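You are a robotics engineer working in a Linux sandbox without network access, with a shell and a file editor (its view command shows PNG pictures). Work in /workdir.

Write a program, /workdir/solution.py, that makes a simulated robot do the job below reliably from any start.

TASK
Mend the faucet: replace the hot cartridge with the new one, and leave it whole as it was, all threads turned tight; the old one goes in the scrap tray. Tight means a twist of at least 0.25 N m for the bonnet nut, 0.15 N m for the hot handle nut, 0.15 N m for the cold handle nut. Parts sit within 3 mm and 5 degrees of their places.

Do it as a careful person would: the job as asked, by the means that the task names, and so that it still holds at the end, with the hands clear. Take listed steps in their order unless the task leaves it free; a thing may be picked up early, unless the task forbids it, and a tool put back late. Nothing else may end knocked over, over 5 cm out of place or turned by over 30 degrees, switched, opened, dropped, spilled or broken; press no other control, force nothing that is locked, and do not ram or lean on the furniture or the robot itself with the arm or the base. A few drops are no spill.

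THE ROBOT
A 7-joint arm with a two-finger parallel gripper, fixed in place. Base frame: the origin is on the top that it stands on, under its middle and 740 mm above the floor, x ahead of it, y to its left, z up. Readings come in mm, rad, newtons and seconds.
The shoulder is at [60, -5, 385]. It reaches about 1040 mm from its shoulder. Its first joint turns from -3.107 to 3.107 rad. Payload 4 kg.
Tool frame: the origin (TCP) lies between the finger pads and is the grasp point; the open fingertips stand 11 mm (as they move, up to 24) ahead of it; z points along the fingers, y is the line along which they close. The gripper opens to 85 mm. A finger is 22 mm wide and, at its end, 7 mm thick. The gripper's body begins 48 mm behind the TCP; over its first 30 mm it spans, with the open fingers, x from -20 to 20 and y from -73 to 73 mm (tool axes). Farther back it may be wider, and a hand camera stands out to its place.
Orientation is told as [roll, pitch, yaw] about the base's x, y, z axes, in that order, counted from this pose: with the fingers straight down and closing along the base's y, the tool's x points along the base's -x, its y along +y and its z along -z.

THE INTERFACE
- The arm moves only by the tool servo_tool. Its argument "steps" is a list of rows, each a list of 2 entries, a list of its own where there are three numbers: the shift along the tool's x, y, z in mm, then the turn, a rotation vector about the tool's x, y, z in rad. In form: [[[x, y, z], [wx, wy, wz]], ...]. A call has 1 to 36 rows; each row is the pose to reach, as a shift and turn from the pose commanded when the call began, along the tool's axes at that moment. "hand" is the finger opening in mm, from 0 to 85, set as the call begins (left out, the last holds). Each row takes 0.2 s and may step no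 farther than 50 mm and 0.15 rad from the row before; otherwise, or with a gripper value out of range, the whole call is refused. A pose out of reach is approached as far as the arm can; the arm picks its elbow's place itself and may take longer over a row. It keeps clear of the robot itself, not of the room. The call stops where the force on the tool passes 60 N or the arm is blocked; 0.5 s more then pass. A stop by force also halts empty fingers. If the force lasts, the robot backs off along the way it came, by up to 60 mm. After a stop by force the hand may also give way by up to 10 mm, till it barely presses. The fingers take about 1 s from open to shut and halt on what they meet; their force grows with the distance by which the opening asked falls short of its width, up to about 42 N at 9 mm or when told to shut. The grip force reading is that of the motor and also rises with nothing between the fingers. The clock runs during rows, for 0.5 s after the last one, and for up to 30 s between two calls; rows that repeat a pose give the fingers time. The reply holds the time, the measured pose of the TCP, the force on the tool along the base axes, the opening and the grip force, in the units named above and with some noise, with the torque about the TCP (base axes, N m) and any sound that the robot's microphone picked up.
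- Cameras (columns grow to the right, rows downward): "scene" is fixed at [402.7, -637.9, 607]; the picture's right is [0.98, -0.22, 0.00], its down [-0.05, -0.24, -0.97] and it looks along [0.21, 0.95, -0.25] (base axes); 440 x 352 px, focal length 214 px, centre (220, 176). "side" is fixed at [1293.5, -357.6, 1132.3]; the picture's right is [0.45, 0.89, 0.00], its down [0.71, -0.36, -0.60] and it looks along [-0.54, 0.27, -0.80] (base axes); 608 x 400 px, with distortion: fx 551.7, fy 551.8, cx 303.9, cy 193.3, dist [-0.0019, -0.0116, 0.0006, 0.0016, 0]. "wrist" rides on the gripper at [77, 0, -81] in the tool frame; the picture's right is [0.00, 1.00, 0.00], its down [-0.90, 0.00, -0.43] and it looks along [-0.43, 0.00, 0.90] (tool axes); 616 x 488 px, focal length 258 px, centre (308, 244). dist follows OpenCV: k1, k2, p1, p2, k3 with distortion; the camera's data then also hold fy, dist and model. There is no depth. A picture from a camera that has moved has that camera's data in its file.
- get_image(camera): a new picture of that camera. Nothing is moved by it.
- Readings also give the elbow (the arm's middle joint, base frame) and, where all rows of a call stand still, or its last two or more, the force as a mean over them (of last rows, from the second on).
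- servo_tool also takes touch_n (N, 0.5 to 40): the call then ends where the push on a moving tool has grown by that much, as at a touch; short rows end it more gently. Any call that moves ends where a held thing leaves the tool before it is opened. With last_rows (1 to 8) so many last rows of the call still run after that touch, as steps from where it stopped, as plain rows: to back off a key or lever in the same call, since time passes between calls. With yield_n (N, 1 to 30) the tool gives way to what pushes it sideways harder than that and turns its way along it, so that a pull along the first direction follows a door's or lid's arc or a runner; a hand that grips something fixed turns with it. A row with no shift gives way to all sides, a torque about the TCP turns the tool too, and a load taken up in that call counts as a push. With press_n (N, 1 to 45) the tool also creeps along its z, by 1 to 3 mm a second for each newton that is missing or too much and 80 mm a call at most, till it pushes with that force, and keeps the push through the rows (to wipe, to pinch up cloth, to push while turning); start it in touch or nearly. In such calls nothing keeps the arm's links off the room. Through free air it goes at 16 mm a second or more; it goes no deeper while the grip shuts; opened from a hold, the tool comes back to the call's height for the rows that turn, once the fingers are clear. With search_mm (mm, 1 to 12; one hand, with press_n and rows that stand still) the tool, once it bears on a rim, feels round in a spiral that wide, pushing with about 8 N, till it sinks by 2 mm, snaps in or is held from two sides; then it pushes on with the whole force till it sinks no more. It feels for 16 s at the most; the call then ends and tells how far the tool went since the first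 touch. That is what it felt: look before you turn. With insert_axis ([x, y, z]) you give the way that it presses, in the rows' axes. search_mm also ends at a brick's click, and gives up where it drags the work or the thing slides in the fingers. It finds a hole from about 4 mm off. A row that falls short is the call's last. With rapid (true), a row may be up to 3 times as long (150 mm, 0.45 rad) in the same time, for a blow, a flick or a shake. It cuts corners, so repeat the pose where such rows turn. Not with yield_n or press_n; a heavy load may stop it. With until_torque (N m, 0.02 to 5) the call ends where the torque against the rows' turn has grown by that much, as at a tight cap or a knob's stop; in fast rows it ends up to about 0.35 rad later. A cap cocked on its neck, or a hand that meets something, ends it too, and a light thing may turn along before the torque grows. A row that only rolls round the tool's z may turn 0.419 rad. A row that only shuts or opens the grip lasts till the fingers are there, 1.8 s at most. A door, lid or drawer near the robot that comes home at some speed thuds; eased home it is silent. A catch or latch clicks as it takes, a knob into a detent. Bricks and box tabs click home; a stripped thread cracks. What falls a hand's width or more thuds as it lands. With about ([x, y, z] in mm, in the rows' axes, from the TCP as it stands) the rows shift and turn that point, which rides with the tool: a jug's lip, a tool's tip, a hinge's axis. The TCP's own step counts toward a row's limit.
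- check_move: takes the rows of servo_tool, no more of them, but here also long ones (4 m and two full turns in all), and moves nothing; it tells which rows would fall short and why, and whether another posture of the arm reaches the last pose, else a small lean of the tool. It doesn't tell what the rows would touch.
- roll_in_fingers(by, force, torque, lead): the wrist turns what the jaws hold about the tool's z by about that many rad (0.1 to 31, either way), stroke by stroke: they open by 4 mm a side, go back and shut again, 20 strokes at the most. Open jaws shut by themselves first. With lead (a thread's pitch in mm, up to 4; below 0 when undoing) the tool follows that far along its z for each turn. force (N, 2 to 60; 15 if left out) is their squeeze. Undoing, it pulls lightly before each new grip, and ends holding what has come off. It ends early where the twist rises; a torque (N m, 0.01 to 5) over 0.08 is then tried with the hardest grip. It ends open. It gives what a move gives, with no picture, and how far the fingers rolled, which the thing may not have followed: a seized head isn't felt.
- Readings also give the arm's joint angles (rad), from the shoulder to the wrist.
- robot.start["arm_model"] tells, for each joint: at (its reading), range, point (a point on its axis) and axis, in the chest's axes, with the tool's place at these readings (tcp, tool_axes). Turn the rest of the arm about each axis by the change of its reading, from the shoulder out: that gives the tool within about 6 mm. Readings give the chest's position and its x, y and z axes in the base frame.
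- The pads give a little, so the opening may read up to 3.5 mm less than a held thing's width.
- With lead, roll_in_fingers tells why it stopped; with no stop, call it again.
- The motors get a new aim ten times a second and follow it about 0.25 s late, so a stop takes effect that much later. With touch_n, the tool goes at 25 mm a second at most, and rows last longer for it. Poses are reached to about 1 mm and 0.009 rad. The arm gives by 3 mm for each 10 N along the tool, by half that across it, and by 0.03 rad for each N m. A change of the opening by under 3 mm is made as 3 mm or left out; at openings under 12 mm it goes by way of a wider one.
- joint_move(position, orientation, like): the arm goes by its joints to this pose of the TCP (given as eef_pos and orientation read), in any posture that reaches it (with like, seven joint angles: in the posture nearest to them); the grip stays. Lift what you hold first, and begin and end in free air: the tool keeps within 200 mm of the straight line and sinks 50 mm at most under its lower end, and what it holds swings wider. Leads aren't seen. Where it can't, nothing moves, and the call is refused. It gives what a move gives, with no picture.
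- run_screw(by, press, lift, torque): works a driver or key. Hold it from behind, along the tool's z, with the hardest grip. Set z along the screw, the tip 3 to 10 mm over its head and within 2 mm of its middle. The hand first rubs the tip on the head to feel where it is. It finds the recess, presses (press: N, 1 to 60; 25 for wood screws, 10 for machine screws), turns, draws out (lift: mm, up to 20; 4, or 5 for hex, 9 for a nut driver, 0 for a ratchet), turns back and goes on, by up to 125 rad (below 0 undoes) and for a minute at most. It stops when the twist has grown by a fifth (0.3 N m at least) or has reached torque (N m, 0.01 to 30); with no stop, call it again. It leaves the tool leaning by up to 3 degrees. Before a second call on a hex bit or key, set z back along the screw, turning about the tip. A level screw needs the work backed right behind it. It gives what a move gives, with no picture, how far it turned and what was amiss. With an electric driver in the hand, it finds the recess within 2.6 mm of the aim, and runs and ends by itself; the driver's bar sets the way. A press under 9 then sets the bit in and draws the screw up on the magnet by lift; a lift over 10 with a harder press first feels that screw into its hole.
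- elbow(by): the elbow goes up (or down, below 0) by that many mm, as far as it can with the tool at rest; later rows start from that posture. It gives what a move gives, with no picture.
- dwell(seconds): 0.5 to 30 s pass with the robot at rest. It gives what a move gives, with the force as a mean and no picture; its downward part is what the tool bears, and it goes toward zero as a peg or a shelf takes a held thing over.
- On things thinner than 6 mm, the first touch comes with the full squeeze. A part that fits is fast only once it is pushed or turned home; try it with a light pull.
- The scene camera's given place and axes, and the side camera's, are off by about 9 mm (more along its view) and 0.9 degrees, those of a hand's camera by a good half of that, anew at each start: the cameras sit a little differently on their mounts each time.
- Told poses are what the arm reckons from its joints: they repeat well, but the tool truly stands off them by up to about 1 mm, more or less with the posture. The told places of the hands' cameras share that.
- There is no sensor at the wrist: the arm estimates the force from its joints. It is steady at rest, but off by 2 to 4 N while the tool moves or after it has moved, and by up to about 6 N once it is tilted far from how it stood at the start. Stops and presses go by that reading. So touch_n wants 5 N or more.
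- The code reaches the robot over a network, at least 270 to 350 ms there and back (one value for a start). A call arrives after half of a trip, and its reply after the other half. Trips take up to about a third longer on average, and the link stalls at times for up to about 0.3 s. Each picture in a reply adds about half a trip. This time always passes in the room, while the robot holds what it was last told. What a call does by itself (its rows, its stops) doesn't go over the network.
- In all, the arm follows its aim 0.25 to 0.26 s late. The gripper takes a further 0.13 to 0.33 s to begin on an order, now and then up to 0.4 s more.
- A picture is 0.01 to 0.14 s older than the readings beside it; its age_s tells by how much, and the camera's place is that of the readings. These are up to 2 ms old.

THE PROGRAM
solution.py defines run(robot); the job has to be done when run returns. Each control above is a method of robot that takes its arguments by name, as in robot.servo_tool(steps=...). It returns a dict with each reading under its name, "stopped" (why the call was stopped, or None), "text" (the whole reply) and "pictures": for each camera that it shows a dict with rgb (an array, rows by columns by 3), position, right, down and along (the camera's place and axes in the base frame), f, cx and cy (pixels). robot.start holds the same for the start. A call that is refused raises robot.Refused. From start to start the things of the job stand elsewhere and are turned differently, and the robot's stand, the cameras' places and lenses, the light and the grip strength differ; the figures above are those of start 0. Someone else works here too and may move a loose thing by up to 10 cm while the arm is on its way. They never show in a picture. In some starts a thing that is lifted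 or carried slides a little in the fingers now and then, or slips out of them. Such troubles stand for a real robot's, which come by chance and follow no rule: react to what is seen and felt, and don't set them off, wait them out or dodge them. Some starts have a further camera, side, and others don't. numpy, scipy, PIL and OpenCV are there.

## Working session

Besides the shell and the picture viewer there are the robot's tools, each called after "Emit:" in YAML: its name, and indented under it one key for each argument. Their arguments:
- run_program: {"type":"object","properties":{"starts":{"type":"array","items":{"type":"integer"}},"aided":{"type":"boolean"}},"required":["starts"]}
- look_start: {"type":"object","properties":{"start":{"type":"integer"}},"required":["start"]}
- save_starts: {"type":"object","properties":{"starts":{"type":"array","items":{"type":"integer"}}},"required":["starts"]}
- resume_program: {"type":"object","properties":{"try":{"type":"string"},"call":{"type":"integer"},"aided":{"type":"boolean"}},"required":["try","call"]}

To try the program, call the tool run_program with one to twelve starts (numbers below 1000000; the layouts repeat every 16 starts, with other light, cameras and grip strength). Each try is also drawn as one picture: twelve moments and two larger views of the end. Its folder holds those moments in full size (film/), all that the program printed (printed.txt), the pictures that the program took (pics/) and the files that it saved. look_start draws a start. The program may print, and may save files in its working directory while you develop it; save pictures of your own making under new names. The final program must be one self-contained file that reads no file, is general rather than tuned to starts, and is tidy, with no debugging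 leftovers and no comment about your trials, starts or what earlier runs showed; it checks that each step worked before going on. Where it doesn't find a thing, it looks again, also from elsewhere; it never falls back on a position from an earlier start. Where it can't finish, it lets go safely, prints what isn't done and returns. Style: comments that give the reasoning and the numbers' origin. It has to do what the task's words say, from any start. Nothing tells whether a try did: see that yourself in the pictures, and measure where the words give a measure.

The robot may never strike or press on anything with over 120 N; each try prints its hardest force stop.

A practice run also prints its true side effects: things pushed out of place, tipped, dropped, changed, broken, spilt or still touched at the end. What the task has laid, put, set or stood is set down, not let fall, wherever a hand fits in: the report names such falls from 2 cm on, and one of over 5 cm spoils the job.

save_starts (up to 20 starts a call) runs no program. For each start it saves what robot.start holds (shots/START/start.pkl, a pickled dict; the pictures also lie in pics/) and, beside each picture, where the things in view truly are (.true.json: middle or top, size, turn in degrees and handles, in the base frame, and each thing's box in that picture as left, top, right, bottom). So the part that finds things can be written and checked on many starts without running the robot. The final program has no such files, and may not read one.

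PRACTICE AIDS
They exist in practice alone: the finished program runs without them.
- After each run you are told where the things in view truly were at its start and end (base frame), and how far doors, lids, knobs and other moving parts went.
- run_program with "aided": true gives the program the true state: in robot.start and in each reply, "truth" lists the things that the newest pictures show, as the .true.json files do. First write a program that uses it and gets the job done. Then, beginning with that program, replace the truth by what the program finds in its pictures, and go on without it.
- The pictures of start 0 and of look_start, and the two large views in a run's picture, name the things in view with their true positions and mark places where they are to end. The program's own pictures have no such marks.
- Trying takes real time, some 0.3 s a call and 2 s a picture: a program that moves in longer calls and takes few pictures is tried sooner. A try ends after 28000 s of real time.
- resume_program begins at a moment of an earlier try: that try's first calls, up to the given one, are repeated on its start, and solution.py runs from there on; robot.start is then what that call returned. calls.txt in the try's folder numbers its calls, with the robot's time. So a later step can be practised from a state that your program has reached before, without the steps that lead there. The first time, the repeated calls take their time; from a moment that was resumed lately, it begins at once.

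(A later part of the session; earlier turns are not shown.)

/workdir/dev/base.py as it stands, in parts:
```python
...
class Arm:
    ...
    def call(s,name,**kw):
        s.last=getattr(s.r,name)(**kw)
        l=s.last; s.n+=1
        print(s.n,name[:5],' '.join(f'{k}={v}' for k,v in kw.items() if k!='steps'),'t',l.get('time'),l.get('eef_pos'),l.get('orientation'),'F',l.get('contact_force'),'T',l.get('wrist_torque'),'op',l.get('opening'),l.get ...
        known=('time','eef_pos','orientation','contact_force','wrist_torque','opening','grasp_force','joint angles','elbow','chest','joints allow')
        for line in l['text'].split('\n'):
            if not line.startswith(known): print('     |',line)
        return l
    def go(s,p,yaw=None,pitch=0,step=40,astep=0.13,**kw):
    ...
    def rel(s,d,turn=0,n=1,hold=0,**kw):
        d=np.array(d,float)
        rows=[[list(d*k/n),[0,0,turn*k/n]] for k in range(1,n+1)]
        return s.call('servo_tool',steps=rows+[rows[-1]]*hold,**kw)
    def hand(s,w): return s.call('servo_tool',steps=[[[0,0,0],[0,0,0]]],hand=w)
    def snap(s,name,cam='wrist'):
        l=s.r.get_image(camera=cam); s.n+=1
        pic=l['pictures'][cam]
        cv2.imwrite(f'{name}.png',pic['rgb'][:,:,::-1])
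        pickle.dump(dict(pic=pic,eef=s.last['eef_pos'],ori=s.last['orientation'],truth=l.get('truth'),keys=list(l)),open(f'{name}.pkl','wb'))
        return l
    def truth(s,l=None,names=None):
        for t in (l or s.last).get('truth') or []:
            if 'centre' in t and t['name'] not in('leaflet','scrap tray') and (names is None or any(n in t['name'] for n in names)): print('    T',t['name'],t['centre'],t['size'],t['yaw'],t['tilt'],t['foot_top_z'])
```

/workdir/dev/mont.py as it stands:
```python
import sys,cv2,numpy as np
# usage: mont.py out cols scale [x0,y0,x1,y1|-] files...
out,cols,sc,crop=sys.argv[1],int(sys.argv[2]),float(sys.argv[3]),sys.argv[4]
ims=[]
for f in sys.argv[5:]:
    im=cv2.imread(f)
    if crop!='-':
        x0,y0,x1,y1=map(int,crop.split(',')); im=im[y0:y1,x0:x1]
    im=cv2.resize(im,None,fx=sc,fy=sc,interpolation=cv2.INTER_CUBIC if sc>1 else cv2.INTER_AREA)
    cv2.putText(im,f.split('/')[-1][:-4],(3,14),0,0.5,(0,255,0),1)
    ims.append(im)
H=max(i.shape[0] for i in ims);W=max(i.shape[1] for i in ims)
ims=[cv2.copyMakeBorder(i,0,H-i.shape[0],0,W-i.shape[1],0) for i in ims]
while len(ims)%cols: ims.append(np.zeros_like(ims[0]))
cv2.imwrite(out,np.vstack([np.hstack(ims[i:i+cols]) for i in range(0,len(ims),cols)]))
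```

```bash
cd /workdir/runs/003_start0 && python3 ../../dev/mont.py /tmp/a.png 3 1 - c0.png c1.png c2.png h0.png h1.png h2.png; head -12 printed.txt | cut -c1-220
```

```text
1 servo  t 3.6 [746.6, 84.1, 300.0] [-0.002, -0.004, 1.572] F [-1.7, 0.8, 1.0] T [-0.1, -0.33, 0.07] op 85.2 0.0  j7 -1.651
2 servo  t 5.7 [746.4, 83.6, 109.3] [0.003, 0.005, 1.571] F [0.2, 0.6, -1.5] T [0.03, -0.01, 0.03] op 85.2 0.1  j7 -1.609
4 servo  t 9.9 [746.8, 83.8, 150.9] [0.002, 0.004, -3.138] F [-0.5, 0.8, -1.6] T [-0.09, -0.11, 0.01] op 85.2 0.0  j7 -0.136
5 servo  t 11.5 [757.0, 83.6, 131.6] [0.0, -0.101, 3.14] F [0.2, -0.3, 0.3] T [-0.02, -0.07, 0.03] op 85.2 0.1  j7 -0.115
     | out of reach, approached as far as the arm can: row 1 (row 1: joint 4 at its end (1 is at the shoulder); short by 5.0 mm and 0.017 rad)
7 servo  t 13.3 [766.2, 83.4, 135.8] [-0.003, -0.072, 3.14] F [-2.0, -1.8, -0.6] T [0.1, -0.33, -0.05] op 85.2 0.0  j7 -0.113
     | out of reach, approached as far as the arm can: row 1 (row 1: joint 4 at its end (1 is at the shoulder); short by 13.0 mm and 0.017 rad)
8 servo  t 17.0 [746.2, 150.5, 150.5] [0.001, -0.004, -1.567] F [1.2, -1.0, 0.2] T [0.18, 0.06, -0.03] op 85.2 0.1  j7 1.321
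9 servo  t 18.9 [746.1, 134.7, 76.2] [0.007, -0.436, -1.576] F [0.1, 0.4, -1.4] T [-0.25, 0.1, 0.16] op 85.2 0.1  j7 1.21
     | out of reach, approached as far as the arm can: row 4 (row 4: joint 4 at its end (1 is at the shoulder); short by 7.0 mm and 0.035 rad)
11 servo  t 21.8 [747.3, 129.6, 250.2] [-0.003, -0.002, -1.569] F [-1.2, 0.0, -0.5] T [0.06, -0.19, 0.02] op 85.2 0.1  j7 1.375
12 servo  t 27.3 [485.2, 50.9, 249.2] [-0.002, -0.002, 1.948] F [-0.1, -0.7, -1.1] T [0.17, -0.05, 0.07] op 85.2 0.1  j7 -0.995
```

View /tmp/a.png

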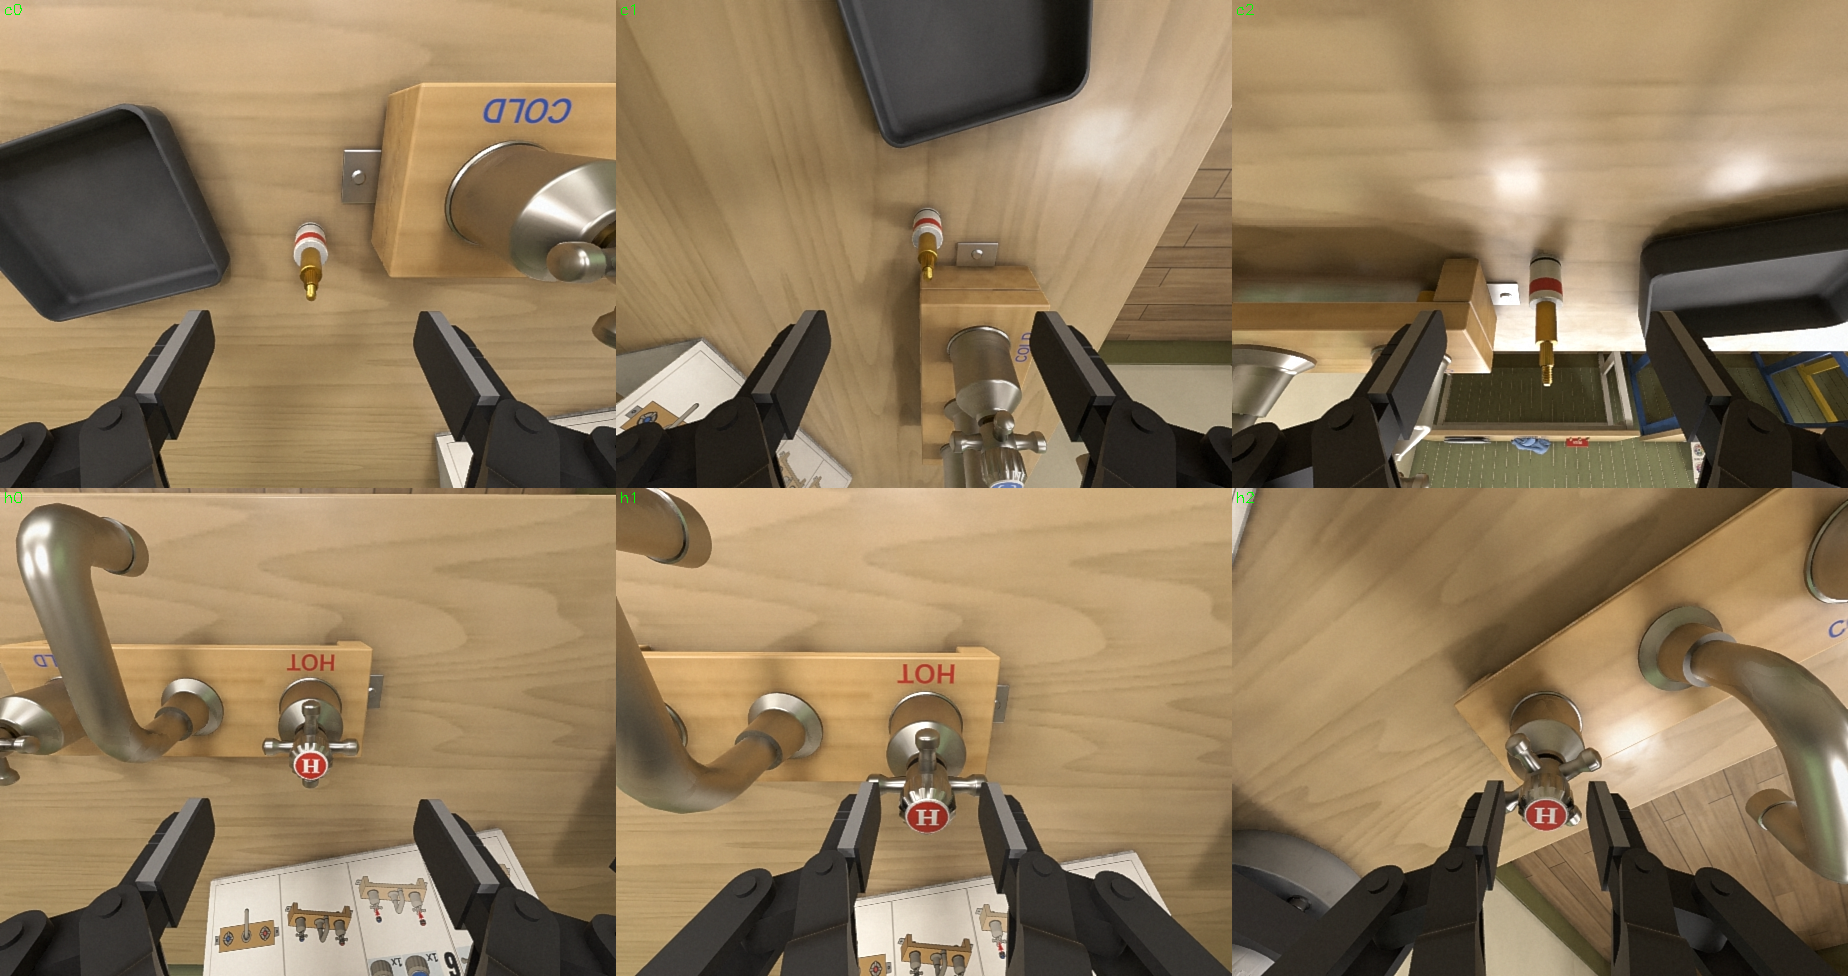

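```bash
cd /workdir/runs/003_start0 && python3 ../../dev/mont.py /tmp/a.png 3 4 260,190,370,400 c0.png c1.png c2.png; cd /workdir; cat dev/base.py > solution.py && cat >> solution.py <<'EOF'
def run(robot):
    a=Arm(robot)
    a.go([449,40,153.5])
    a.hand(0)
    l=a.call('roll_in_fingers',by=-31,force=30,lead=-0.8)
    a.truth(a.snap('h2'),['hot'])
    if l['opening']>28:
        l=a.call('roll_in_fingers',by=-31,force=30,lead=-0.8)
        a.truth(a.snap('h3'),['hot'])
EOF
```

```text
(no output)
```

View /tmp/a.png

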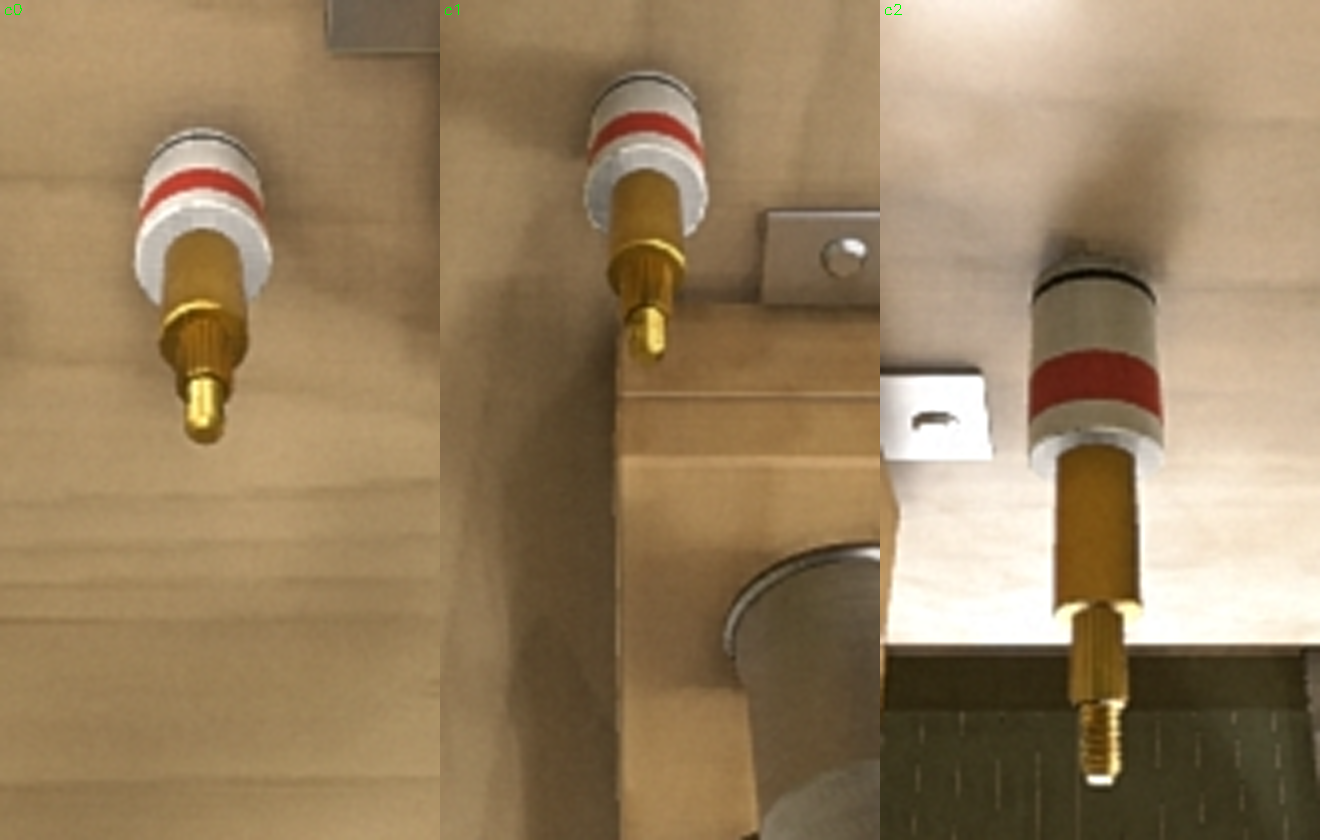

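Emit:
resume_program:
  try: "003_start0"
  call: 21
  aided: true

```text
start 0: the program ran to its end; ended at 178 s after 4 calls; force stops 0; side effects: faucet hot finial is still touched; picture: runs/004_start0/film.png
truly, at the start (base frame, mm): new cartridge middle [747.0, 84.0, 40.0], turned 94.0 degrees; trim bell middle [449.0, 40.0, 83.0], turned 0.0 degrees; cross handle middle [449.0, 40.0, 121.0], turned 0.0 degrees; trim bell middle [651.0, 40.0, 83.0], turned 0.0 degrees; cross handle middle [651.0, 40.0, 121.0], turned 0.0 degrees; hot handle nut middle [449.0, 40.0, 135.0], turned 0.0 degrees; cold handle nut middle [651.0, 40.0, 135.0], turned 0.0 degrees; scrap tray inside top [894.0, 72.0, 4.0], turned 15.0 degrees
truly, at the end (base frame, mm): new cartridge middle [747.0, 84.0, 40.0], turned 94.0 degrees; trim bell middle [449.0, 40.0, 83.0], turned 0.0 degrees; cross handle middle [449.0, 40.0, 121.0], turned 0.0 degrees; trim bell middle [651.0, 40.0, 83.0], turned 0.0 degrees; cross handle middle [651.0, 40.0, 121.0], turned 0.0 degrees; hot handle nut middle [449.0, 40.0, 143.0], turned 136.0 degrees; cold handle nut middle [651.0, 40.0, 135.0], turned 0.0 degrees; scrap tray inside top [894.0, 72.0, 4.0], turned 15.0 degrees; leaflet middle [370.0, 375.0, 133.0], turned 15.0 degrees
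1 servo  t 100.4 [448.8, 40.5, 154.2] [-0.005, 0.004, -2.138] F [-1.0, 1.0, -0.8] T [-0.09, -0.28, 0.04] op 38.0 0.1  j7 0.654
2 servo hand=0 t 102.0 [449.2, 39.5, 153.5] [-0.002, -0.005, -2.14] F [0.1, 0.0, -1.6] T [-0.07, -0.28, 0.04] op 24.8 41.8  j7 0.646
     | mean force: [-0.38, 0.55, -1.38]
3 roll_ by=-31 force=30 lead=-0.8 t 177.3 [449.5, 40.2, 160.7] [0.0, -0.002, 0.827] F [0.4, 0.5, -2.3] T [0.09, -0.01, 0.03] op 24.8 41.5 it has come off its thread and is still held j7 2.943
     | fingers rolled: -15.533
     | strokes: 6
     | stopped: it has come off its thread and is still held
    T hot handle nut [449.0, 40.0, 143.0] [25.0, 25.0, 14.0] 136.0 0 [136.0, 150.0]
```

```bash
cd /workdir; tail -5 runs/004_start0/calls.txt; cat dev/base.py > solution.py && cat >> solution.py <<'EOF'
def run(robot):
    a=Arm(robot)
    a.rel([0,0,-40],n=2,hold=1)
    a.truth(a.snap('n0'),['hot'])
    a.go([449,40,230],np.pi/2)
    a.go([330,160,230],np.pi/2)
    a.go([330,160,40],np.pi/2)
    a.rel([0,0,25],n=10,touch_n=6)
    a.call('dwell',seconds=0.5)
    a.hand(45)
    a.truth(a.snap('n1'),['hot'])
    a.go([330,160,70])
    a.snap('n2')
    a.go([330,160,230])
    a.go([449,40,230],np.pi/2,hand=85)
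    a.go([449,40,160],np.pi/2)
    a.snap('k0')
    a.go([449,40,160],np.pi/2+np.pi/4,hand=70)
    a.go([449,40,137])
    a.snap('k1')
    a.hand(0)
    a.truth(a.snap('k2'),['cross'])
    for i in range(5):
        a.rel([0,0,-3],n=1,hold=2)
    a.rel([0,0,-30],n=2,hold=1)
    a.truth(a.snap('k3'),['cross'])
EOF
```

```text
21 99.1 s roll_in_fingers
22 100.4 s servo_tool
23 102.0 s servo_tool
24 177.3 s roll_in_fingers
25 177.7 s get_image
```

Emit:
resume_program:
  try: "004_start0"
  call: 25
  aided: true

```text
start 0: the program ran to its end; ended at 225 s after 28 calls; force stops 0; side effects: faucet hot handle is still touched; picture: runs/005_start0/film.png
truly, at the start (base frame, mm): new cartridge middle [747.0, 84.0, 40.0], turned 94.0 degrees; trim bell middle [449.0, 40.0, 83.0], turned 0.0 degrees; cross handle middle [449.0, 40.0, 121.0], turned 0.0 degrees; trim bell middle [651.0, 40.0, 83.0], turned 0.0 degrees; cross handle middle [651.0, 40.0, 121.0], turned 0.0 degrees; hot handle nut middle [449.0, 40.0, 135.0], turned 0.0 degrees; cold handle nut middle [651.0, 40.0, 135.0], turned 0.0 degrees; scrap tray inside top [894.0, 72.0, 4.0], turned 15.0 degrees
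truly, at the end (base frame, mm): new cartridge middle [747.0, 84.0, 40.0], turned 94.0 degrees; trim bell middle [449.0, 40.0, 83.0], turned 0.0 degrees; cross handle middle [448.0, 40.0, 166.0], turned 0.0 degrees; trim bell middle [651.0, 40.0, 83.0], turned 0.0 degrees; cross handle middle [651.0, 40.0, 121.0], turned 0.0 degrees; hot handle nut middle [330.0, 159.0, 7.0], turned 178.0 degrees; cold handle nut middle [651.0, 40.0, 135.0], turned 0.0 degrees; hot cartridge middle [449.0, 40.0, 96.0], turned 0.0 degrees; scrap tray inside top [894.0, 72.0, 4.0], turned 15.0 degrees; leaflet middle [370.0, 375.0, 133.0], turned 15.0 degrees
55]
9 servo hand=45 t 200.2 [330.5, 159.7, 24.6] [0.0, 0.0, 1.564] F [-1.6, -1.0, 0.4] T [0.28, -0.25, 0.08] op 44.8 0.0  j7 -1.847
     | mean force: [-1.54, -1.05, 0.42]
    T hot handle nut [330.0, 159.0, 7.0] [25.0, 25.0, 14.0] 178.0 0 [0.0, 14.0]
11 servo  t 202.1 [329.7, 159.7, 69.8] [0.0, 0.0, 1.564] F [-0.9, -0.8, -1.9] T [0.18, -0.13, -0.13] op 44.8 0.1  j7 -1.84
13 servo  t 204.7 [330.7, 160.4, 230.3] [0.0, -0.002, 1.564] F [-1.0, -0.3, -0.4] T [0.1, -0.22, -0.05] op 44.8 0.1  j7 -1.962
14 servo hand=85 t 206.8 [448.8, 40.0, 230.2] [-0.003, 0.001, 1.576] F [-0.7, -0.6, -0.1] T [0.08, -0.08, -0.02] op 84.8 0.0  j7 -1.494
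15 servo  t 208.2 [448.4, 39.5, 160.0] [0.0, -0.002, 1.565] F [-1.7, -0.2, 0.0] T [0.17, -0.3, 0.18] op 84.8 0.1  j7 -1.435
17 servo hand=70 t 211.2 [449.3, 40.6, 159.8] [0.005, 0.002, 2.36] F [-2.2, -1.0, -0.7] T [0.26, -0.44, 0.03] op 70.0 0.1  j7 -0.862
18 servo  t 212.5 [449.2, 40.0, 137.5] [-0.005, -0.002, 2.358] F [-0.6, 0.3, -0.6] T [0.02, -0.23, 0.05] op 70.0 0.0  j7 -0.846
20 servo hand=0 t 214.9 [449.3, 39.9, 137.5] [-0.005, -0.002, 2.358] F [-0.4, -0.7, 0.0] T [-0.02, -0.24, 0.02] op 31.2 42.0  j7 -0.846
     | mean force: [-0.6, -0.13, -0.3]
    T cross handle [449.0, 40.0, 121.0] [60.0, 60.0, 14.0] 0.0 0 [114.0, 128.0]
    T cross handle [651.0, 40.0, 121.0] [60.0, 60.0, 14.0] 0.0 0 [114.0, 128.0]
22 servo  t 216.8 [449.0, 39.8, 139.9] [-0.005, -0.002, 2.358] F [-0.9, 0.1, -1.7] T [-0.03, -0.31, -0.05] op 31.2 41.6  j7 -0.846
     | mean force: [-0.62, 0.03, -1.68]
23 servo  t 218.3 [449.0, 39.7, 142.6] [-0.005, -0.002, 2.358] F [-1.9, 0.1, -1.8] T [0.06, -0.3, -0.11] op 31.2 42.1  j7 -0.846
     | mean force: [-1.86, 0.01, -1.72]
24 servo  t 219.7 [449.0, 39.9, 146.4] [-0.005, -0.002, 2.358] F [-1.3, 0.2, -1.5] T [0.1, -0.21, -0.03] op 31.2 42.0  j7 -0.846
     | mean force: [-1.3, -0.03, -1.37]
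25 servo  t 221.1 [448.9, 39.7, 149.4] [-0.005, -0.002, 2.358] F [-1.7, -0.5, -1.7] T [0.14, -0.22, 0.01] op 31.2 41.5  j7 -0.846
     | mean force: [-1.72, -0.48, -1.56]
26 servo  t 222.6 [449.4, 39.8, 152.0] [-0.005, -0.002, 2.358] F [-1.7, -0.7, -1.5] T [0.09, -0.22, -0.01] op 31.2 41.9  j7 -0.846
     | mean force: [-1.69, -0.76, -1.32]
27 servo  t 224.0 [448.7, 39.9, 182.8] [-0.005, -0.002, 2.358] F [-0.4, -1.4, -3.1] T [0.34, -0.09, -0.17] op 31.2 41.8  j7 -0.85
    T cross handle [448.0, 40.0, 166.0] [60.0, 60.0, 14.0] 0.0 0 [159.0, 173.0]
    T cross handle [651.0, 40.0, 121.0] [60.0, 60.0, 14.0] 0.0 0 [114.0, 128.0]
```

```bash
cd /workdir/runs/005_start0 && python3 ../../dev/mont.py /tmp/a.png 4 1.8 190,150,430,400 n0.png n1.png n2.png k0.png k1.png k2.png k3.png; head -12 printed.txt | cut -c1-220; tail -1 calls.txt
```

```text
1 servo  t 179.3 [449.3, 40.4, 201.0] [0.0, -0.002, 0.827] F [-0.7, 1.0, -1.6] T [-0.04, -0.11, -0.1] op 24.8 41.6  j7 2.957
    T hot handle nut [449.0, 39.0, 184.0] [25.0, 25.0, 14.0] 136.0 0 [177.0, 191.0]
    T hot cartridge [449.0, 40.0, 95.0] [22.0, 22.0, 79.0] 0.0 0 [56.0, 135.0]
3 servo  t 185.2 [449.8, 40.4, 215.7] [0.0, 0.0, -2.002] F [-1.3, 0.1, -2.2] T [0.0, -0.25, -0.03] op 24.8 42.1  j7 0.702
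4 servo  t 190.5 [448.6, 39.4, 229.8] [0.0, 0.0, 1.573] F [-0.6, -0.4, -1.4] T [0.04, -0.09, 0.0] op 24.8 41.4  j7 -1.534
5 servo  t 192.6 [330.0, 160.8, 230.4] [0.002, 0.0, 1.573] F [0.0, -0.5, 0.0] T [0.18, -0.09, 0.1] op 24.8 42.0  j7 -2.002
6 servo  t 194.6 [330.4, 159.8, 39.9] [0.0, 0.0, 1.564] F [-1.7, -0.7, 0.5] T [0.21, -0.27, 0.07] op 24.8 42.0  j7 -1.852
7 servo touch_n=6 t 197.2 [330.5, 159.8, 24.6] [0.0, 0.0, 1.564] F [-1.7, -1.1, 0.7] T [0.29, -0.26, 0.08] op 24.8 41.8 stopped in row 9: the force on the tool changed by as much as was asked; the commanded pose now lies
     | stopped in row 9: the force on the tool changed by as much as was asked; the commanded pose now lies on the row's line, as far along as the tool got
8 dwell seconds=0.5 t 198.5 [330.5, 159.7, 24.6] [0.0, 0.0, 1.564] F [-1.5, -1.0, 0.5] T [0.29, -0.25, 0.09] op 24.8 41.6  j7 -1.847
     | mean force: [-1.58, -0.91, 0.55]
9 servo hand=45 t 200.2 [330.5, 159.7, 24.6] [0.0, 0.0, 1.564] F [-1.6, -1.0, 0.4] T [0.28, -0.25, 0.08] op 44.8 0.0  j7 -1.847
53 224.4 s get_image
```

View /tmp/a.png

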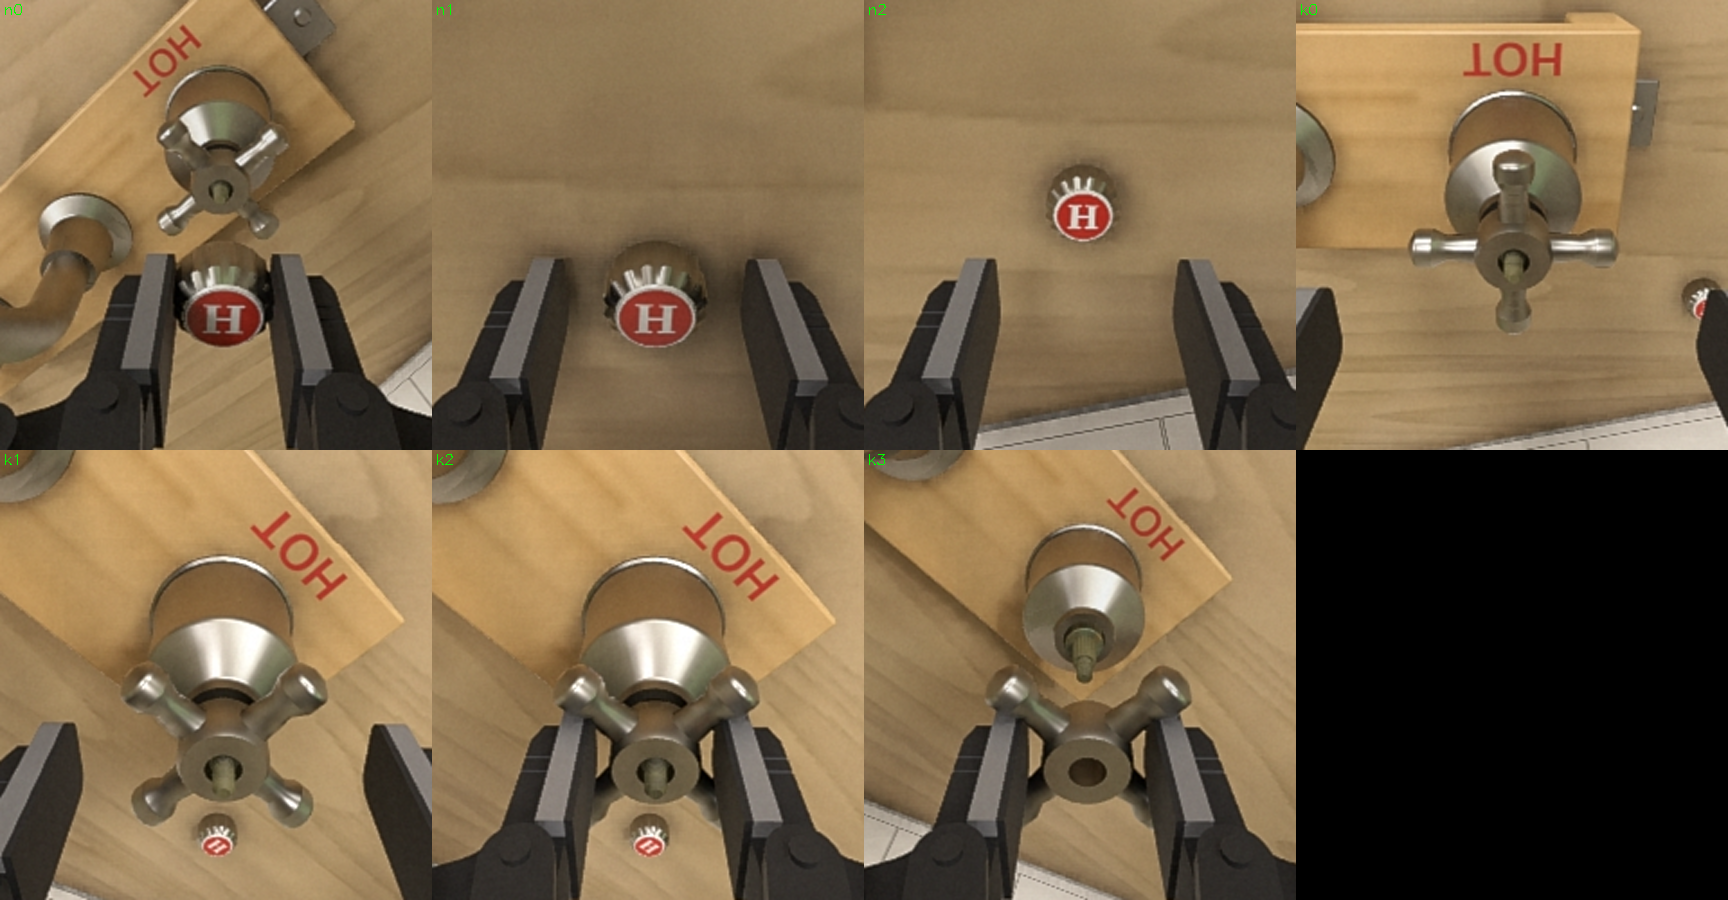

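```bash
cd /workdir; cat dev/base.py > solution.py && cat >> solution.py <<'EOF'
def run(robot):
    a=Arm(robot)
    a.go([449,40,230])
    a.go([430,170,230])
    a.go([430,170,35])
    a.rel([0,0,20],n=8,touch_n=6)
    a.hand(70)
    a.go([430,170,70])
    a.truth(a.snap('k4'),['cross'])
    a.go([430,170,230])
    a.go([449,40,230],np.pi,hand=85)
    a.go([449,40,170])
    a.snap('b0')
    a.go([449,40,100])
    a.snap('b1')
    a.hand(0)
    a.snap('b2')
    for i in range(2):
        a.rel([0,0,-3],n=1,hold=2)
    a.rel([0,0,-85],n=4,hold=1)
    a.truth(a.snap('b3'),['bell','bonnet'])
    a.go([449,40,230])
    a.go([530,170,230],np.pi/2)
    a.go([530,170,55])
    a.rel([0,0,20],n=8,touch_n=6)
    a.hand(85)
    a.go([530,170,120])
    a.truth(a.snap('b4'),['bell'])
    a.go([530,170,230])
    a.go([449,40,230],np.pi/2)
    a.go([449,40,160],np.pi/2)
    a.truth(a.snap('o0'))
    a.go([449,40,160],np.pi)
    a.go([449,40,120],np.pi)
    a.snap('o1')
EOF
```

```text
(no output)
```

Emit:
resume_program:
  try: "005_start0"
  call: 53
  aided: true

```text
start 0: the program ran to its end; ended at 277 s after 33 calls; force stops 0; side effects: none; picture: runs/006_start0/film.png
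truly, at the start (base frame, mm): new cartridge middle [747.0, 84.0, 40.0], turned 94.0 degrees; trim bell middle [449.0, 40.0, 83.0], turned 0.0 degrees; cross handle middle [449.0, 40.0, 121.0], turned 0.0 degrees; trim bell middle [651.0, 40.0, 83.0], turned 0.0 degrees; cross handle middle [651.0, 40.0, 121.0], turned 0.0 degrees; hot handle nut middle [449.0, 40.0, 135.0], turned 0.0 degrees; cold handle nut middle [651.0, 40.0, 135.0], turned 0.0 degrees; scrap tray inside top [894.0, 72.0, 4.0], turned 15.0 degrees
truly, at the end (base frame, mm): new cartridge middle [747.0, 84.0, 40.0], turned 94.0 degrees; trim bell middle [529.0, 169.0, 28.0], turned -90.0 degrees; cross handle middle [429.0, 169.0, 7.0], turned 0.0 degrees; trim bell middle [651.0, 40.0, 83.0], turned 0.0 degrees; cross handle middle [651.0, 40.0, 121.0], turned 0.0 degrees; bonnet nut middle [449.0, 40.0, 78.0], turned 0.0 degrees; hot handle nut middle [330.0, 159.0, 7.0], turned 178.0 degrees; cold handle nut middle [651.0, 40.0, 135.0], turned 0.0 degrees; hot cartridge middle [449.0, 40.0, 96.0], turned 0.0 degrees; scrap tray inside top [894.0, 72.0, 4.0], turned 15.0 degrees; leaflet middle [370.0, 375.0, 133.0], turned 15.0 degrees
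, 0.07, 0.04] op 48.0 40.6  j7 -0.201
21 servo  t 257.6 [529.7, 170.0, 229.4] [0.002, 0.0, 1.569] F [-1.6, 0.0, -1.9] T [-0.04, -0.35, 0.04] op 48.0 40.6  j7 -1.758
22 servo  t 259.7 [529.3, 169.7, 54.4] [0.0, 0.0, 1.571] F [-1.7, -2.2, -1.0] T [0.39, -0.26, 0.15] op 48.0 41.0  j7 -1.7
23 servo touch_n=6 t 261.8 [530.0, 169.8, 45.7] [0.0, 0.0, 1.571] F [-2.5, -1.2, -0.1] T [0.21, -0.38, 0.12] op 48.0 41.2 stopped in row 6: the force on the tool changed by as much as was asked; the commanded pose now lies on the row's line, as far along as the tool got j7 -1.696
     | stopped in row 6: the force on the tool changed by as much as was asked; the commanded pose now lies on the row's line, as far along as the tool got
24 servo hand=85 t 263.4 [530.0, 169.9, 45.7] [0.0, 0.0, 1.571] F [-2.1, -0.9, -0.3] T [0.2, -0.37, 0.13] op 85.2 0.1  j7 -1.696
     | mean force: [-2.2, -1.01, -0.25]
25 servo  t 264.9 [529.5, 169.4, 120.3] [-0.002, 0.0, 1.571] F [-1.3, -1.3, -0.5] T [0.19, -0.22, 0.13] op 85.2 0.1  j7 -1.714
    T trim bell [529.0, 169.0, 28.0] [48.0, 48.0, 55.0] -90.0 0 [0.0, 55.0]
    T trim bell [651.0, 40.0, 83.0] [48.0, 48.0, 55.0] 0.0 0 [55.0, 110.0]
27 servo  t 267.0 [530.7, 170.6, 230.5] [0.003, 0.002, 1.571] F [-0.7, 0.8, 0.3] T [0.0, -0.09, 0.04] op 85.2 0.0  j7 -1.758
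28 servo  t 268.9 [448.1, 39.7, 229.4] [0.002, 0.0, 1.571] F [-1.1, 0.3, 0.1] T [0.17, -0.24, -0.04] op 85.2 0.1  j7 -1.497
29 servo  t 270.4 [449.7, 39.9, 159.9] [0.002, 0.002, 1.571] F [-0.7, 0.9, -0.1] T [-0.06, -0.15, 0.1] op 85.2 0.1  j7 -1.438
    T new cartridge [747.0, 84.0, 40.0] [22.0, 22.0, 79.0] 94.0 0 [0.0, 79.0]
    T trim bell [529.0, 169.0, 28.0] [48.0, 48.0, 55.0] -90.0 0 [0.0, 55.0]
    T cross handle [429.0, 169.0, 7.0] [60.0, 60.0, 14.0] 0.0 0 [0.0, 14.0]
    T trim bell [651.0, 40.0, 83.0] [48.0, 48.0, 55.0] 0.0 0 [55.0, 110.0]
    T cross handle [651.0, 40.0, 121.0] [60.0, 60.0, 14.0] 0.0 0 [114.0, 128.0]
    T bonnet nut [449.0, 40.0, 78.0] [39.0, 39.0, 29.0] 0.0 0 [64.0, 93.0]
    T hot handle nut [330.0, 159.0, 7.0] [25.0, 25.0, 14.0] 178.0 0 [0.0, 14.0]
    T cold handle nut [651.0, 40.0, 135.0] [25.0, 25.0, 14.0] 0.0 0 [128.0, 142.0]
    T hot cartridge [449.0, 40.0, 96.0] [22.0, 22.0, 79.0] 0.0 0 [56.0, 135.0]
31 servo  t 274.5 [449.3, 40.6, 160.3] [0.003, 0.005, -3.14] F [-1.1, -0.4, -1.3] T [0.08, -0.15, 0.04] op 85.2 0.1  j7 -0.321
32 servo  t 276.0 [448.4, 40.3, 119.7] [-0.007, 0.001, -3.141] F [0.1, -0.2, 1.6] T [0.1, -0.05, 0.1] op 85.2 0.0  j7 -0.332
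```

```bash
cd /workdir/runs/006_start0 && python3 ../../dev/mont.py /tmp/a.png 4 1.8 190,130,430,400 k4.png b0.png b1.png b2.png b3.png b4.png o0.png o1.png; head -22 printed.txt | cut -c1-160; tail -1 calls.txt
```

```text
1 servo  t 226.0 [449.7, 40.4, 229.8] [0.003, 0.002, 2.358] F [-0.2, 1.3, -1.5] T [-0.09, -0.08, -0.03] op 31.2 41.8  j7 -0.866
2 servo  t 227.9 [429.9, 170.4, 229.6] [0.0, -0.002, 2.358] F [0.6, -0.9, -1.3] T [0.27, 0.0, 0.03] op 31.2 41.8  j7 -1.215
3 servo  t 230.0 [430.3, 169.2, 35.0] [-0.003, 0.0, 2.358] F [0.4, -1.0, -1.3] T [0.24, -0.01, 0.06] op 31.2 41.5  j7 -1.192
4 servo touch_n=6 t 232.2 [430.2, 169.4, 23.5] [-0.003, 0.0, 2.358] F [0.3, -0.6, -0.1] T [0.2, 0.03, 0.17] op 31.2 42.2 stopped in row 7: the force on the tool
     | stopped in row 7: the force on the tool changed by as much as was asked; the commanded pose now lies on the row's line, as far along as the tool got
5 servo hand=70 t 234.1 [430.2, 169.4, 23.5] [-0.003, 0.0, 2.358] F [0.2, -0.7, -0.3] T [0.21, 0.03, 0.18] op 70.0 0.0  j7 -1.189
     | mean force: [0.29, -0.69, -0.39]
6 servo  t 235.6 [429.7, 169.6, 70.0] [0.005, 0.004, 2.358] F [0.0, 0.6, -0.8] T [-0.03, -0.02, 0.1] op 70.0 0.0  j7 -1.192
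    T cross handle [429.0, 169.0, 7.0] [60.0, 60.0, 14.0] 0.0 0 [0.0, 14.0]
    T cross handle [651.0, 40.0, 121.0] [60.0, 60.0, 14.0] 0.0 0 [114.0, 128.0]
8 servo  t 238.1 [429.8, 170.3, 230.4] [-0.002, 0.0, 2.358] F [-1.2, -1.2, -1.5] T [0.25, -0.16, -0.11] op 70.0 0.1  j7 -1.187
9 servo hand=85 t 240.6 [449.5, 39.5, 229.5] [-0.002, -0.002, -3.14] F [-0.2, 0.2, -1.0] T [0.05, -0.01, 0.02] op 84.8 0.0  j7 -0.201
10 servo  t 242.1 [449.2, 40.1, 169.2] [-0.002, -0.003, -3.14] F [-1.0, 0.0, 0.4] T [0.04, -0.29, 0.07] op 84.8 0.0  j7 -0.232
12 servo  t 244.1 [448.4, 39.7, 100.4] [0.0, 0.002, -3.14] F [-1.1, -0.4, -0.5] T [0.13, -0.19, -0.06] op 84.8 0.0  j7 -0.262
14 servo hand=0 t 247.0 [448.7, 39.5, 100.9] [0.0, 0.004, -3.14] F [-0.8, -0.4, -0.1] T [0.12, -0.16, -0.05] op 48.0 40.9  j7 -0.262
     | mean force: [-0.82, -0.39, -0.16]
16 servo  t 248.9 [448.6, 39.8, 103.5] [0.0, 0.004, -3.14] F [-0.4, -0.3, -1.6] T [0.09, -0.11, -0.05] op 48.0 40.5  j7 -0.26
     | mean force: [-0.38, -0.33, -1.51]
17 servo  t 250.4 [448.5, 39.9, 106.1] [0.0, 0.004, -3.14] F [-0.6, -0.2, -1.6] T [0.13, -0.2, -0.12] op 48.0 40.7  j7 -0.26
     | mean force: [-0.72, -0.23, -1.5]
18 servo  t 252.2 [448.3, 39.8, 191.8] [0.0, 0.002, -3.14] F [-0.6, 0.9, -3.2] T [-0.01, -0.18, -0.04] op 48.0 40.8  j7 -0.22
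    T trim bell [449.0, 40.0, 173.0] [48.0, 48.0, 55.0] 0.0 0 [146.0, 201.0]
86 276.4 s get_image
```

View /tmp/a.png

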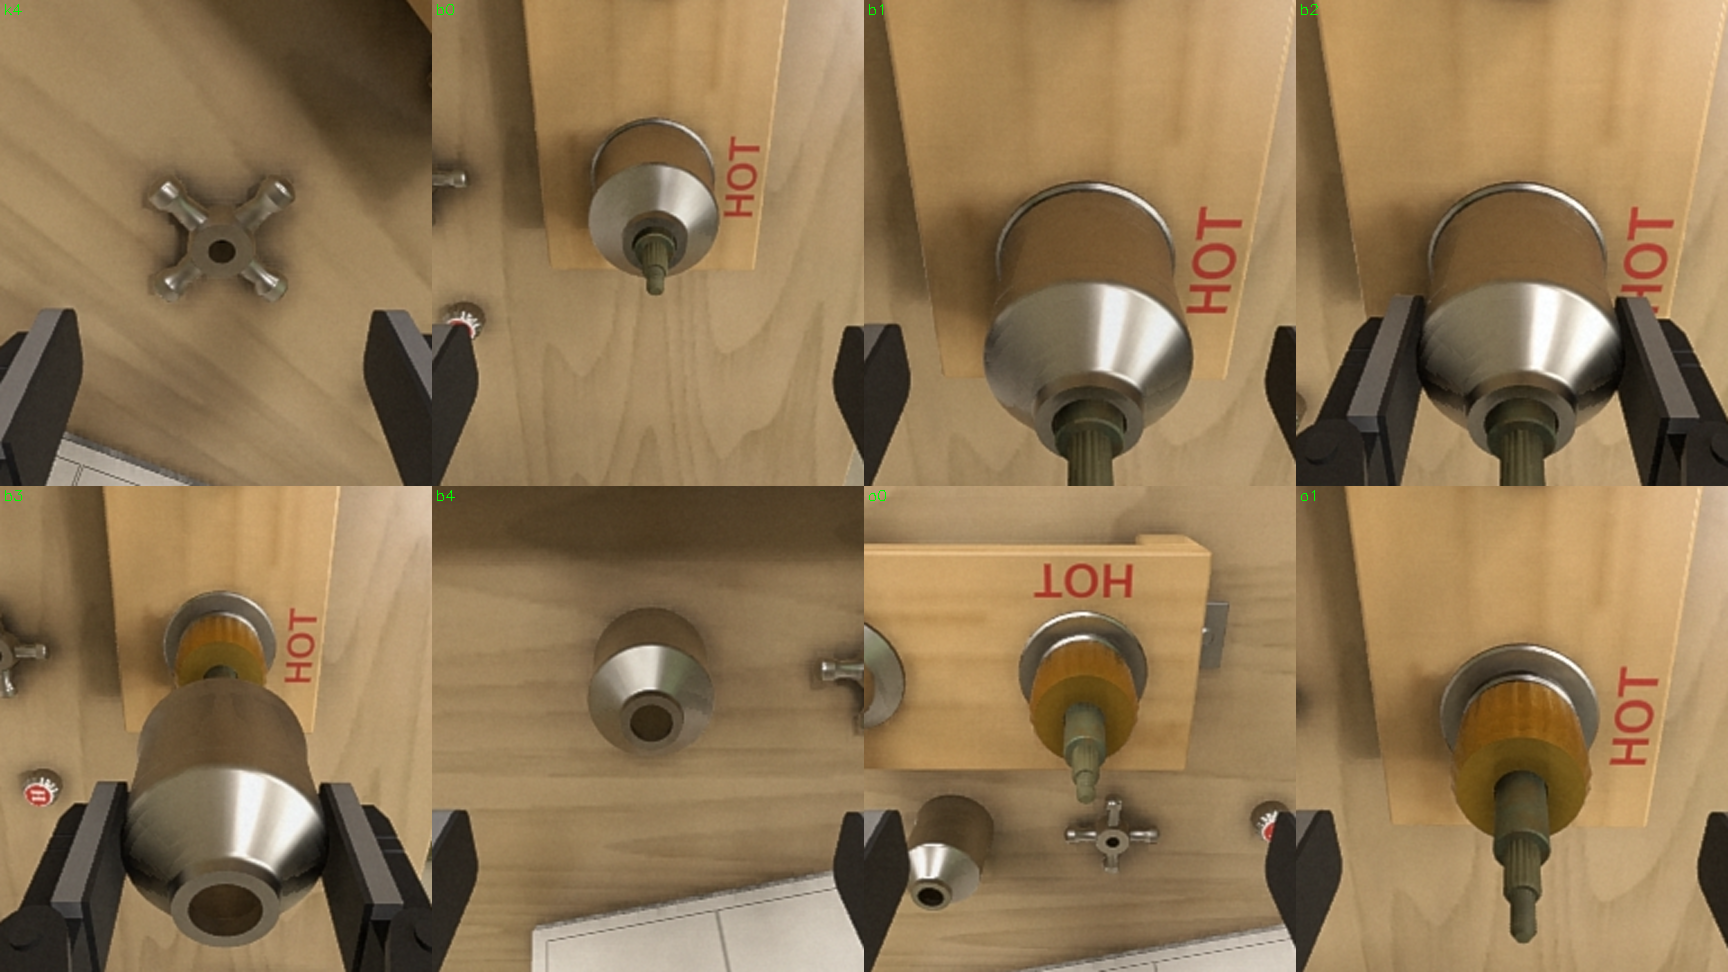

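```bash
cd /workdir; cat dev/base.py > solution.py && cat >> solution.py <<'EOF'
def run(robot):
    a=Arm(robot)
    a.go([449,40,230],np.pi)
    a.go([400,0,230],0)
    a.go([420,0,130],0,-0.7)
    a.snap('sp0')
    a.go([449,40,230],0)
    a.go([449,40,98],0)
    a.snap('sp1')
    a.snap('g0','scene')
    a.snap('g1','side')
    a.go([449,40,98],np.pi/2)
    a.snap('g2','scene')
    a.snap('g3','side')
EOF
```

```text
(no output)
```

Emit:
resume_program:
  try: "006_start0"
  call: 86
  aided: true

```text
start 0: the program ran to its end; ended at 305 s after 14 calls; force stops 0; side effects: none; picture: runs/007_start0/film.png
truly, at the start (base frame, mm): new cartridge middle [747.0, 84.0, 40.0], turned 94.0 degrees; trim bell middle [449.0, 40.0, 83.0], turned 0.0 degrees; cross handle middle [449.0, 40.0, 121.0], turned 0.0 degrees; trim bell middle [651.0, 40.0, 83.0], turned 0.0 degrees; cross handle middle [651.0, 40.0, 121.0], turned 0.0 degrees; hot handle nut middle [449.0, 40.0, 135.0], turned 0.0 degrees; cold handle nut middle [651.0, 40.0, 135.0], turned 0.0 degrees; scrap tray inside top [894.0, 72.0, 4.0], turned 15.0 degrees
truly, at the end (base frame, mm): new cartridge middle [747.0, 84.0, 40.0], turned 94.0 degrees; trim bell middle [529.0, 169.0, 28.0], turned -90.0 degrees; cross handle middle [429.0, 169.0, 7.0], turned 0.0 degrees; trim bell middle [651.0, 40.0, 83.0], turned 0.0 degrees; cross handle middle [651.0, 40.0, 121.0], turned 0.0 degrees; bonnet nut middle [449.0, 40.0, 78.0], turned 0.0 degrees; hot handle nut middle [330.0, 159.0, 7.0], turned 178.0 degrees; cold handle nut middle [651.0, 40.0, 135.0], turned 0.0 degrees; hot cartridge middle [449.0, 40.0, 96.0], turned 0.0 degrees; scrap tray inside top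 [894.0, 72.0, 4.0], turned 15.0 degrees; leaflet middle [370.0, 375.0, 133.0], turned 15.0 degrees
1 servo  t 278.2 [449.3, 40.4, 230.4] [0.002, 0.0, 3.142] F [-1.6, 0.8, -1.4] T [-0.09, -0.28, -0.07] op 85.2 0.0  j7 -0.262
2 servo  t 283.7 [406.4, 4.9, 229.5] [0.0, 0.002, -0.381] F [0.0, -0.8, 0.3] T [0.09, 0.0, 0.08] op 85.2 0.0  j7 2.049
3 servo  t 285.3 [399.5, 0.1, 230.3] [0.002, 0.002, 0.003] F [-0.7, 0.5, 0.8] T [0.02, -0.21, 0.02] op 85.2 0.1  j7 2.347
4 servo  t 288.1 [412.3, 0.4, 169.9] [0.0, -0.421, 0.002] F [-1.5, -0.2, -1.2] T [0.03, -0.37, 0.0] op 85.2 0.1  j7 1.194
     | out of reach, approached as far as the arm can: row 4 (row 4: joint 4 at its end (1 is at the shoulder); short by 7.0 mm and 0.052 rad)
6 servo  t 291.1 [449.0, 39.4, 229.8] [0.001, -0.002, -0.005] F [-1.3, -1.0, -0.8] T [0.24, -0.31, 0.11] op 85.2 0.1  j7 2.183
7 servo  t 293.0 [448.5, 39.8, 97.9] [-0.002, 0.002, 0.003] F [-1.6, -0.9, -0.6] T [0.17, -0.28, 0.2] op 85.2 0.1  j7 1.951
11 servo  t 300.0 [448.9, 39.5, 98.3] [0.004, 0.0, -2.807] F [-2.3, -0.2, -0.8] T [0.09, -0.37, 0.04] op 85.2 0.0  j7 -0.33
12 servo  t 304.1 [449.2, 40.1, 97.7] [-0.002, -0.003, 1.574] F [-0.6, 0.8, -1.0] T [-0.14, -0.18, 0.07] op 85.2 0.0  j7 -1.525
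```

```bash
cd /workdir/runs/007_start0 && python3 - <<'EOF'
import cv2,numpy as np
a=cv2.resize(cv2.imread('g0.png')[170:310,130:290],None,fx=4,fy=4,interpolation=cv2.INTER_CUBIC)
b=cv2.resize(cv2.imread('g2.png')[170:310,130:290],None,fx=4,fy=4,interpolation=cv2.INTER_CUBIC)
c=cv2.resize(cv2.imread('g3.png')[50:237,210:390],None,fx=3,fy=3,interpolation=cv2.INTER_CUBIC)[:560]
d=cv2.imread('sp0.png');e=cv2.imread('sp1.png')
top=np.hstack([a,b,c]);bot=np.zeros((488,top.shape[1],3),np.uint8);bot[:,:1232]=np.hstack([d,e])
cv2.imwrite('/tmp/a.png',np.vstack([top,bot]))
EOF
```

```text
(no output)
```

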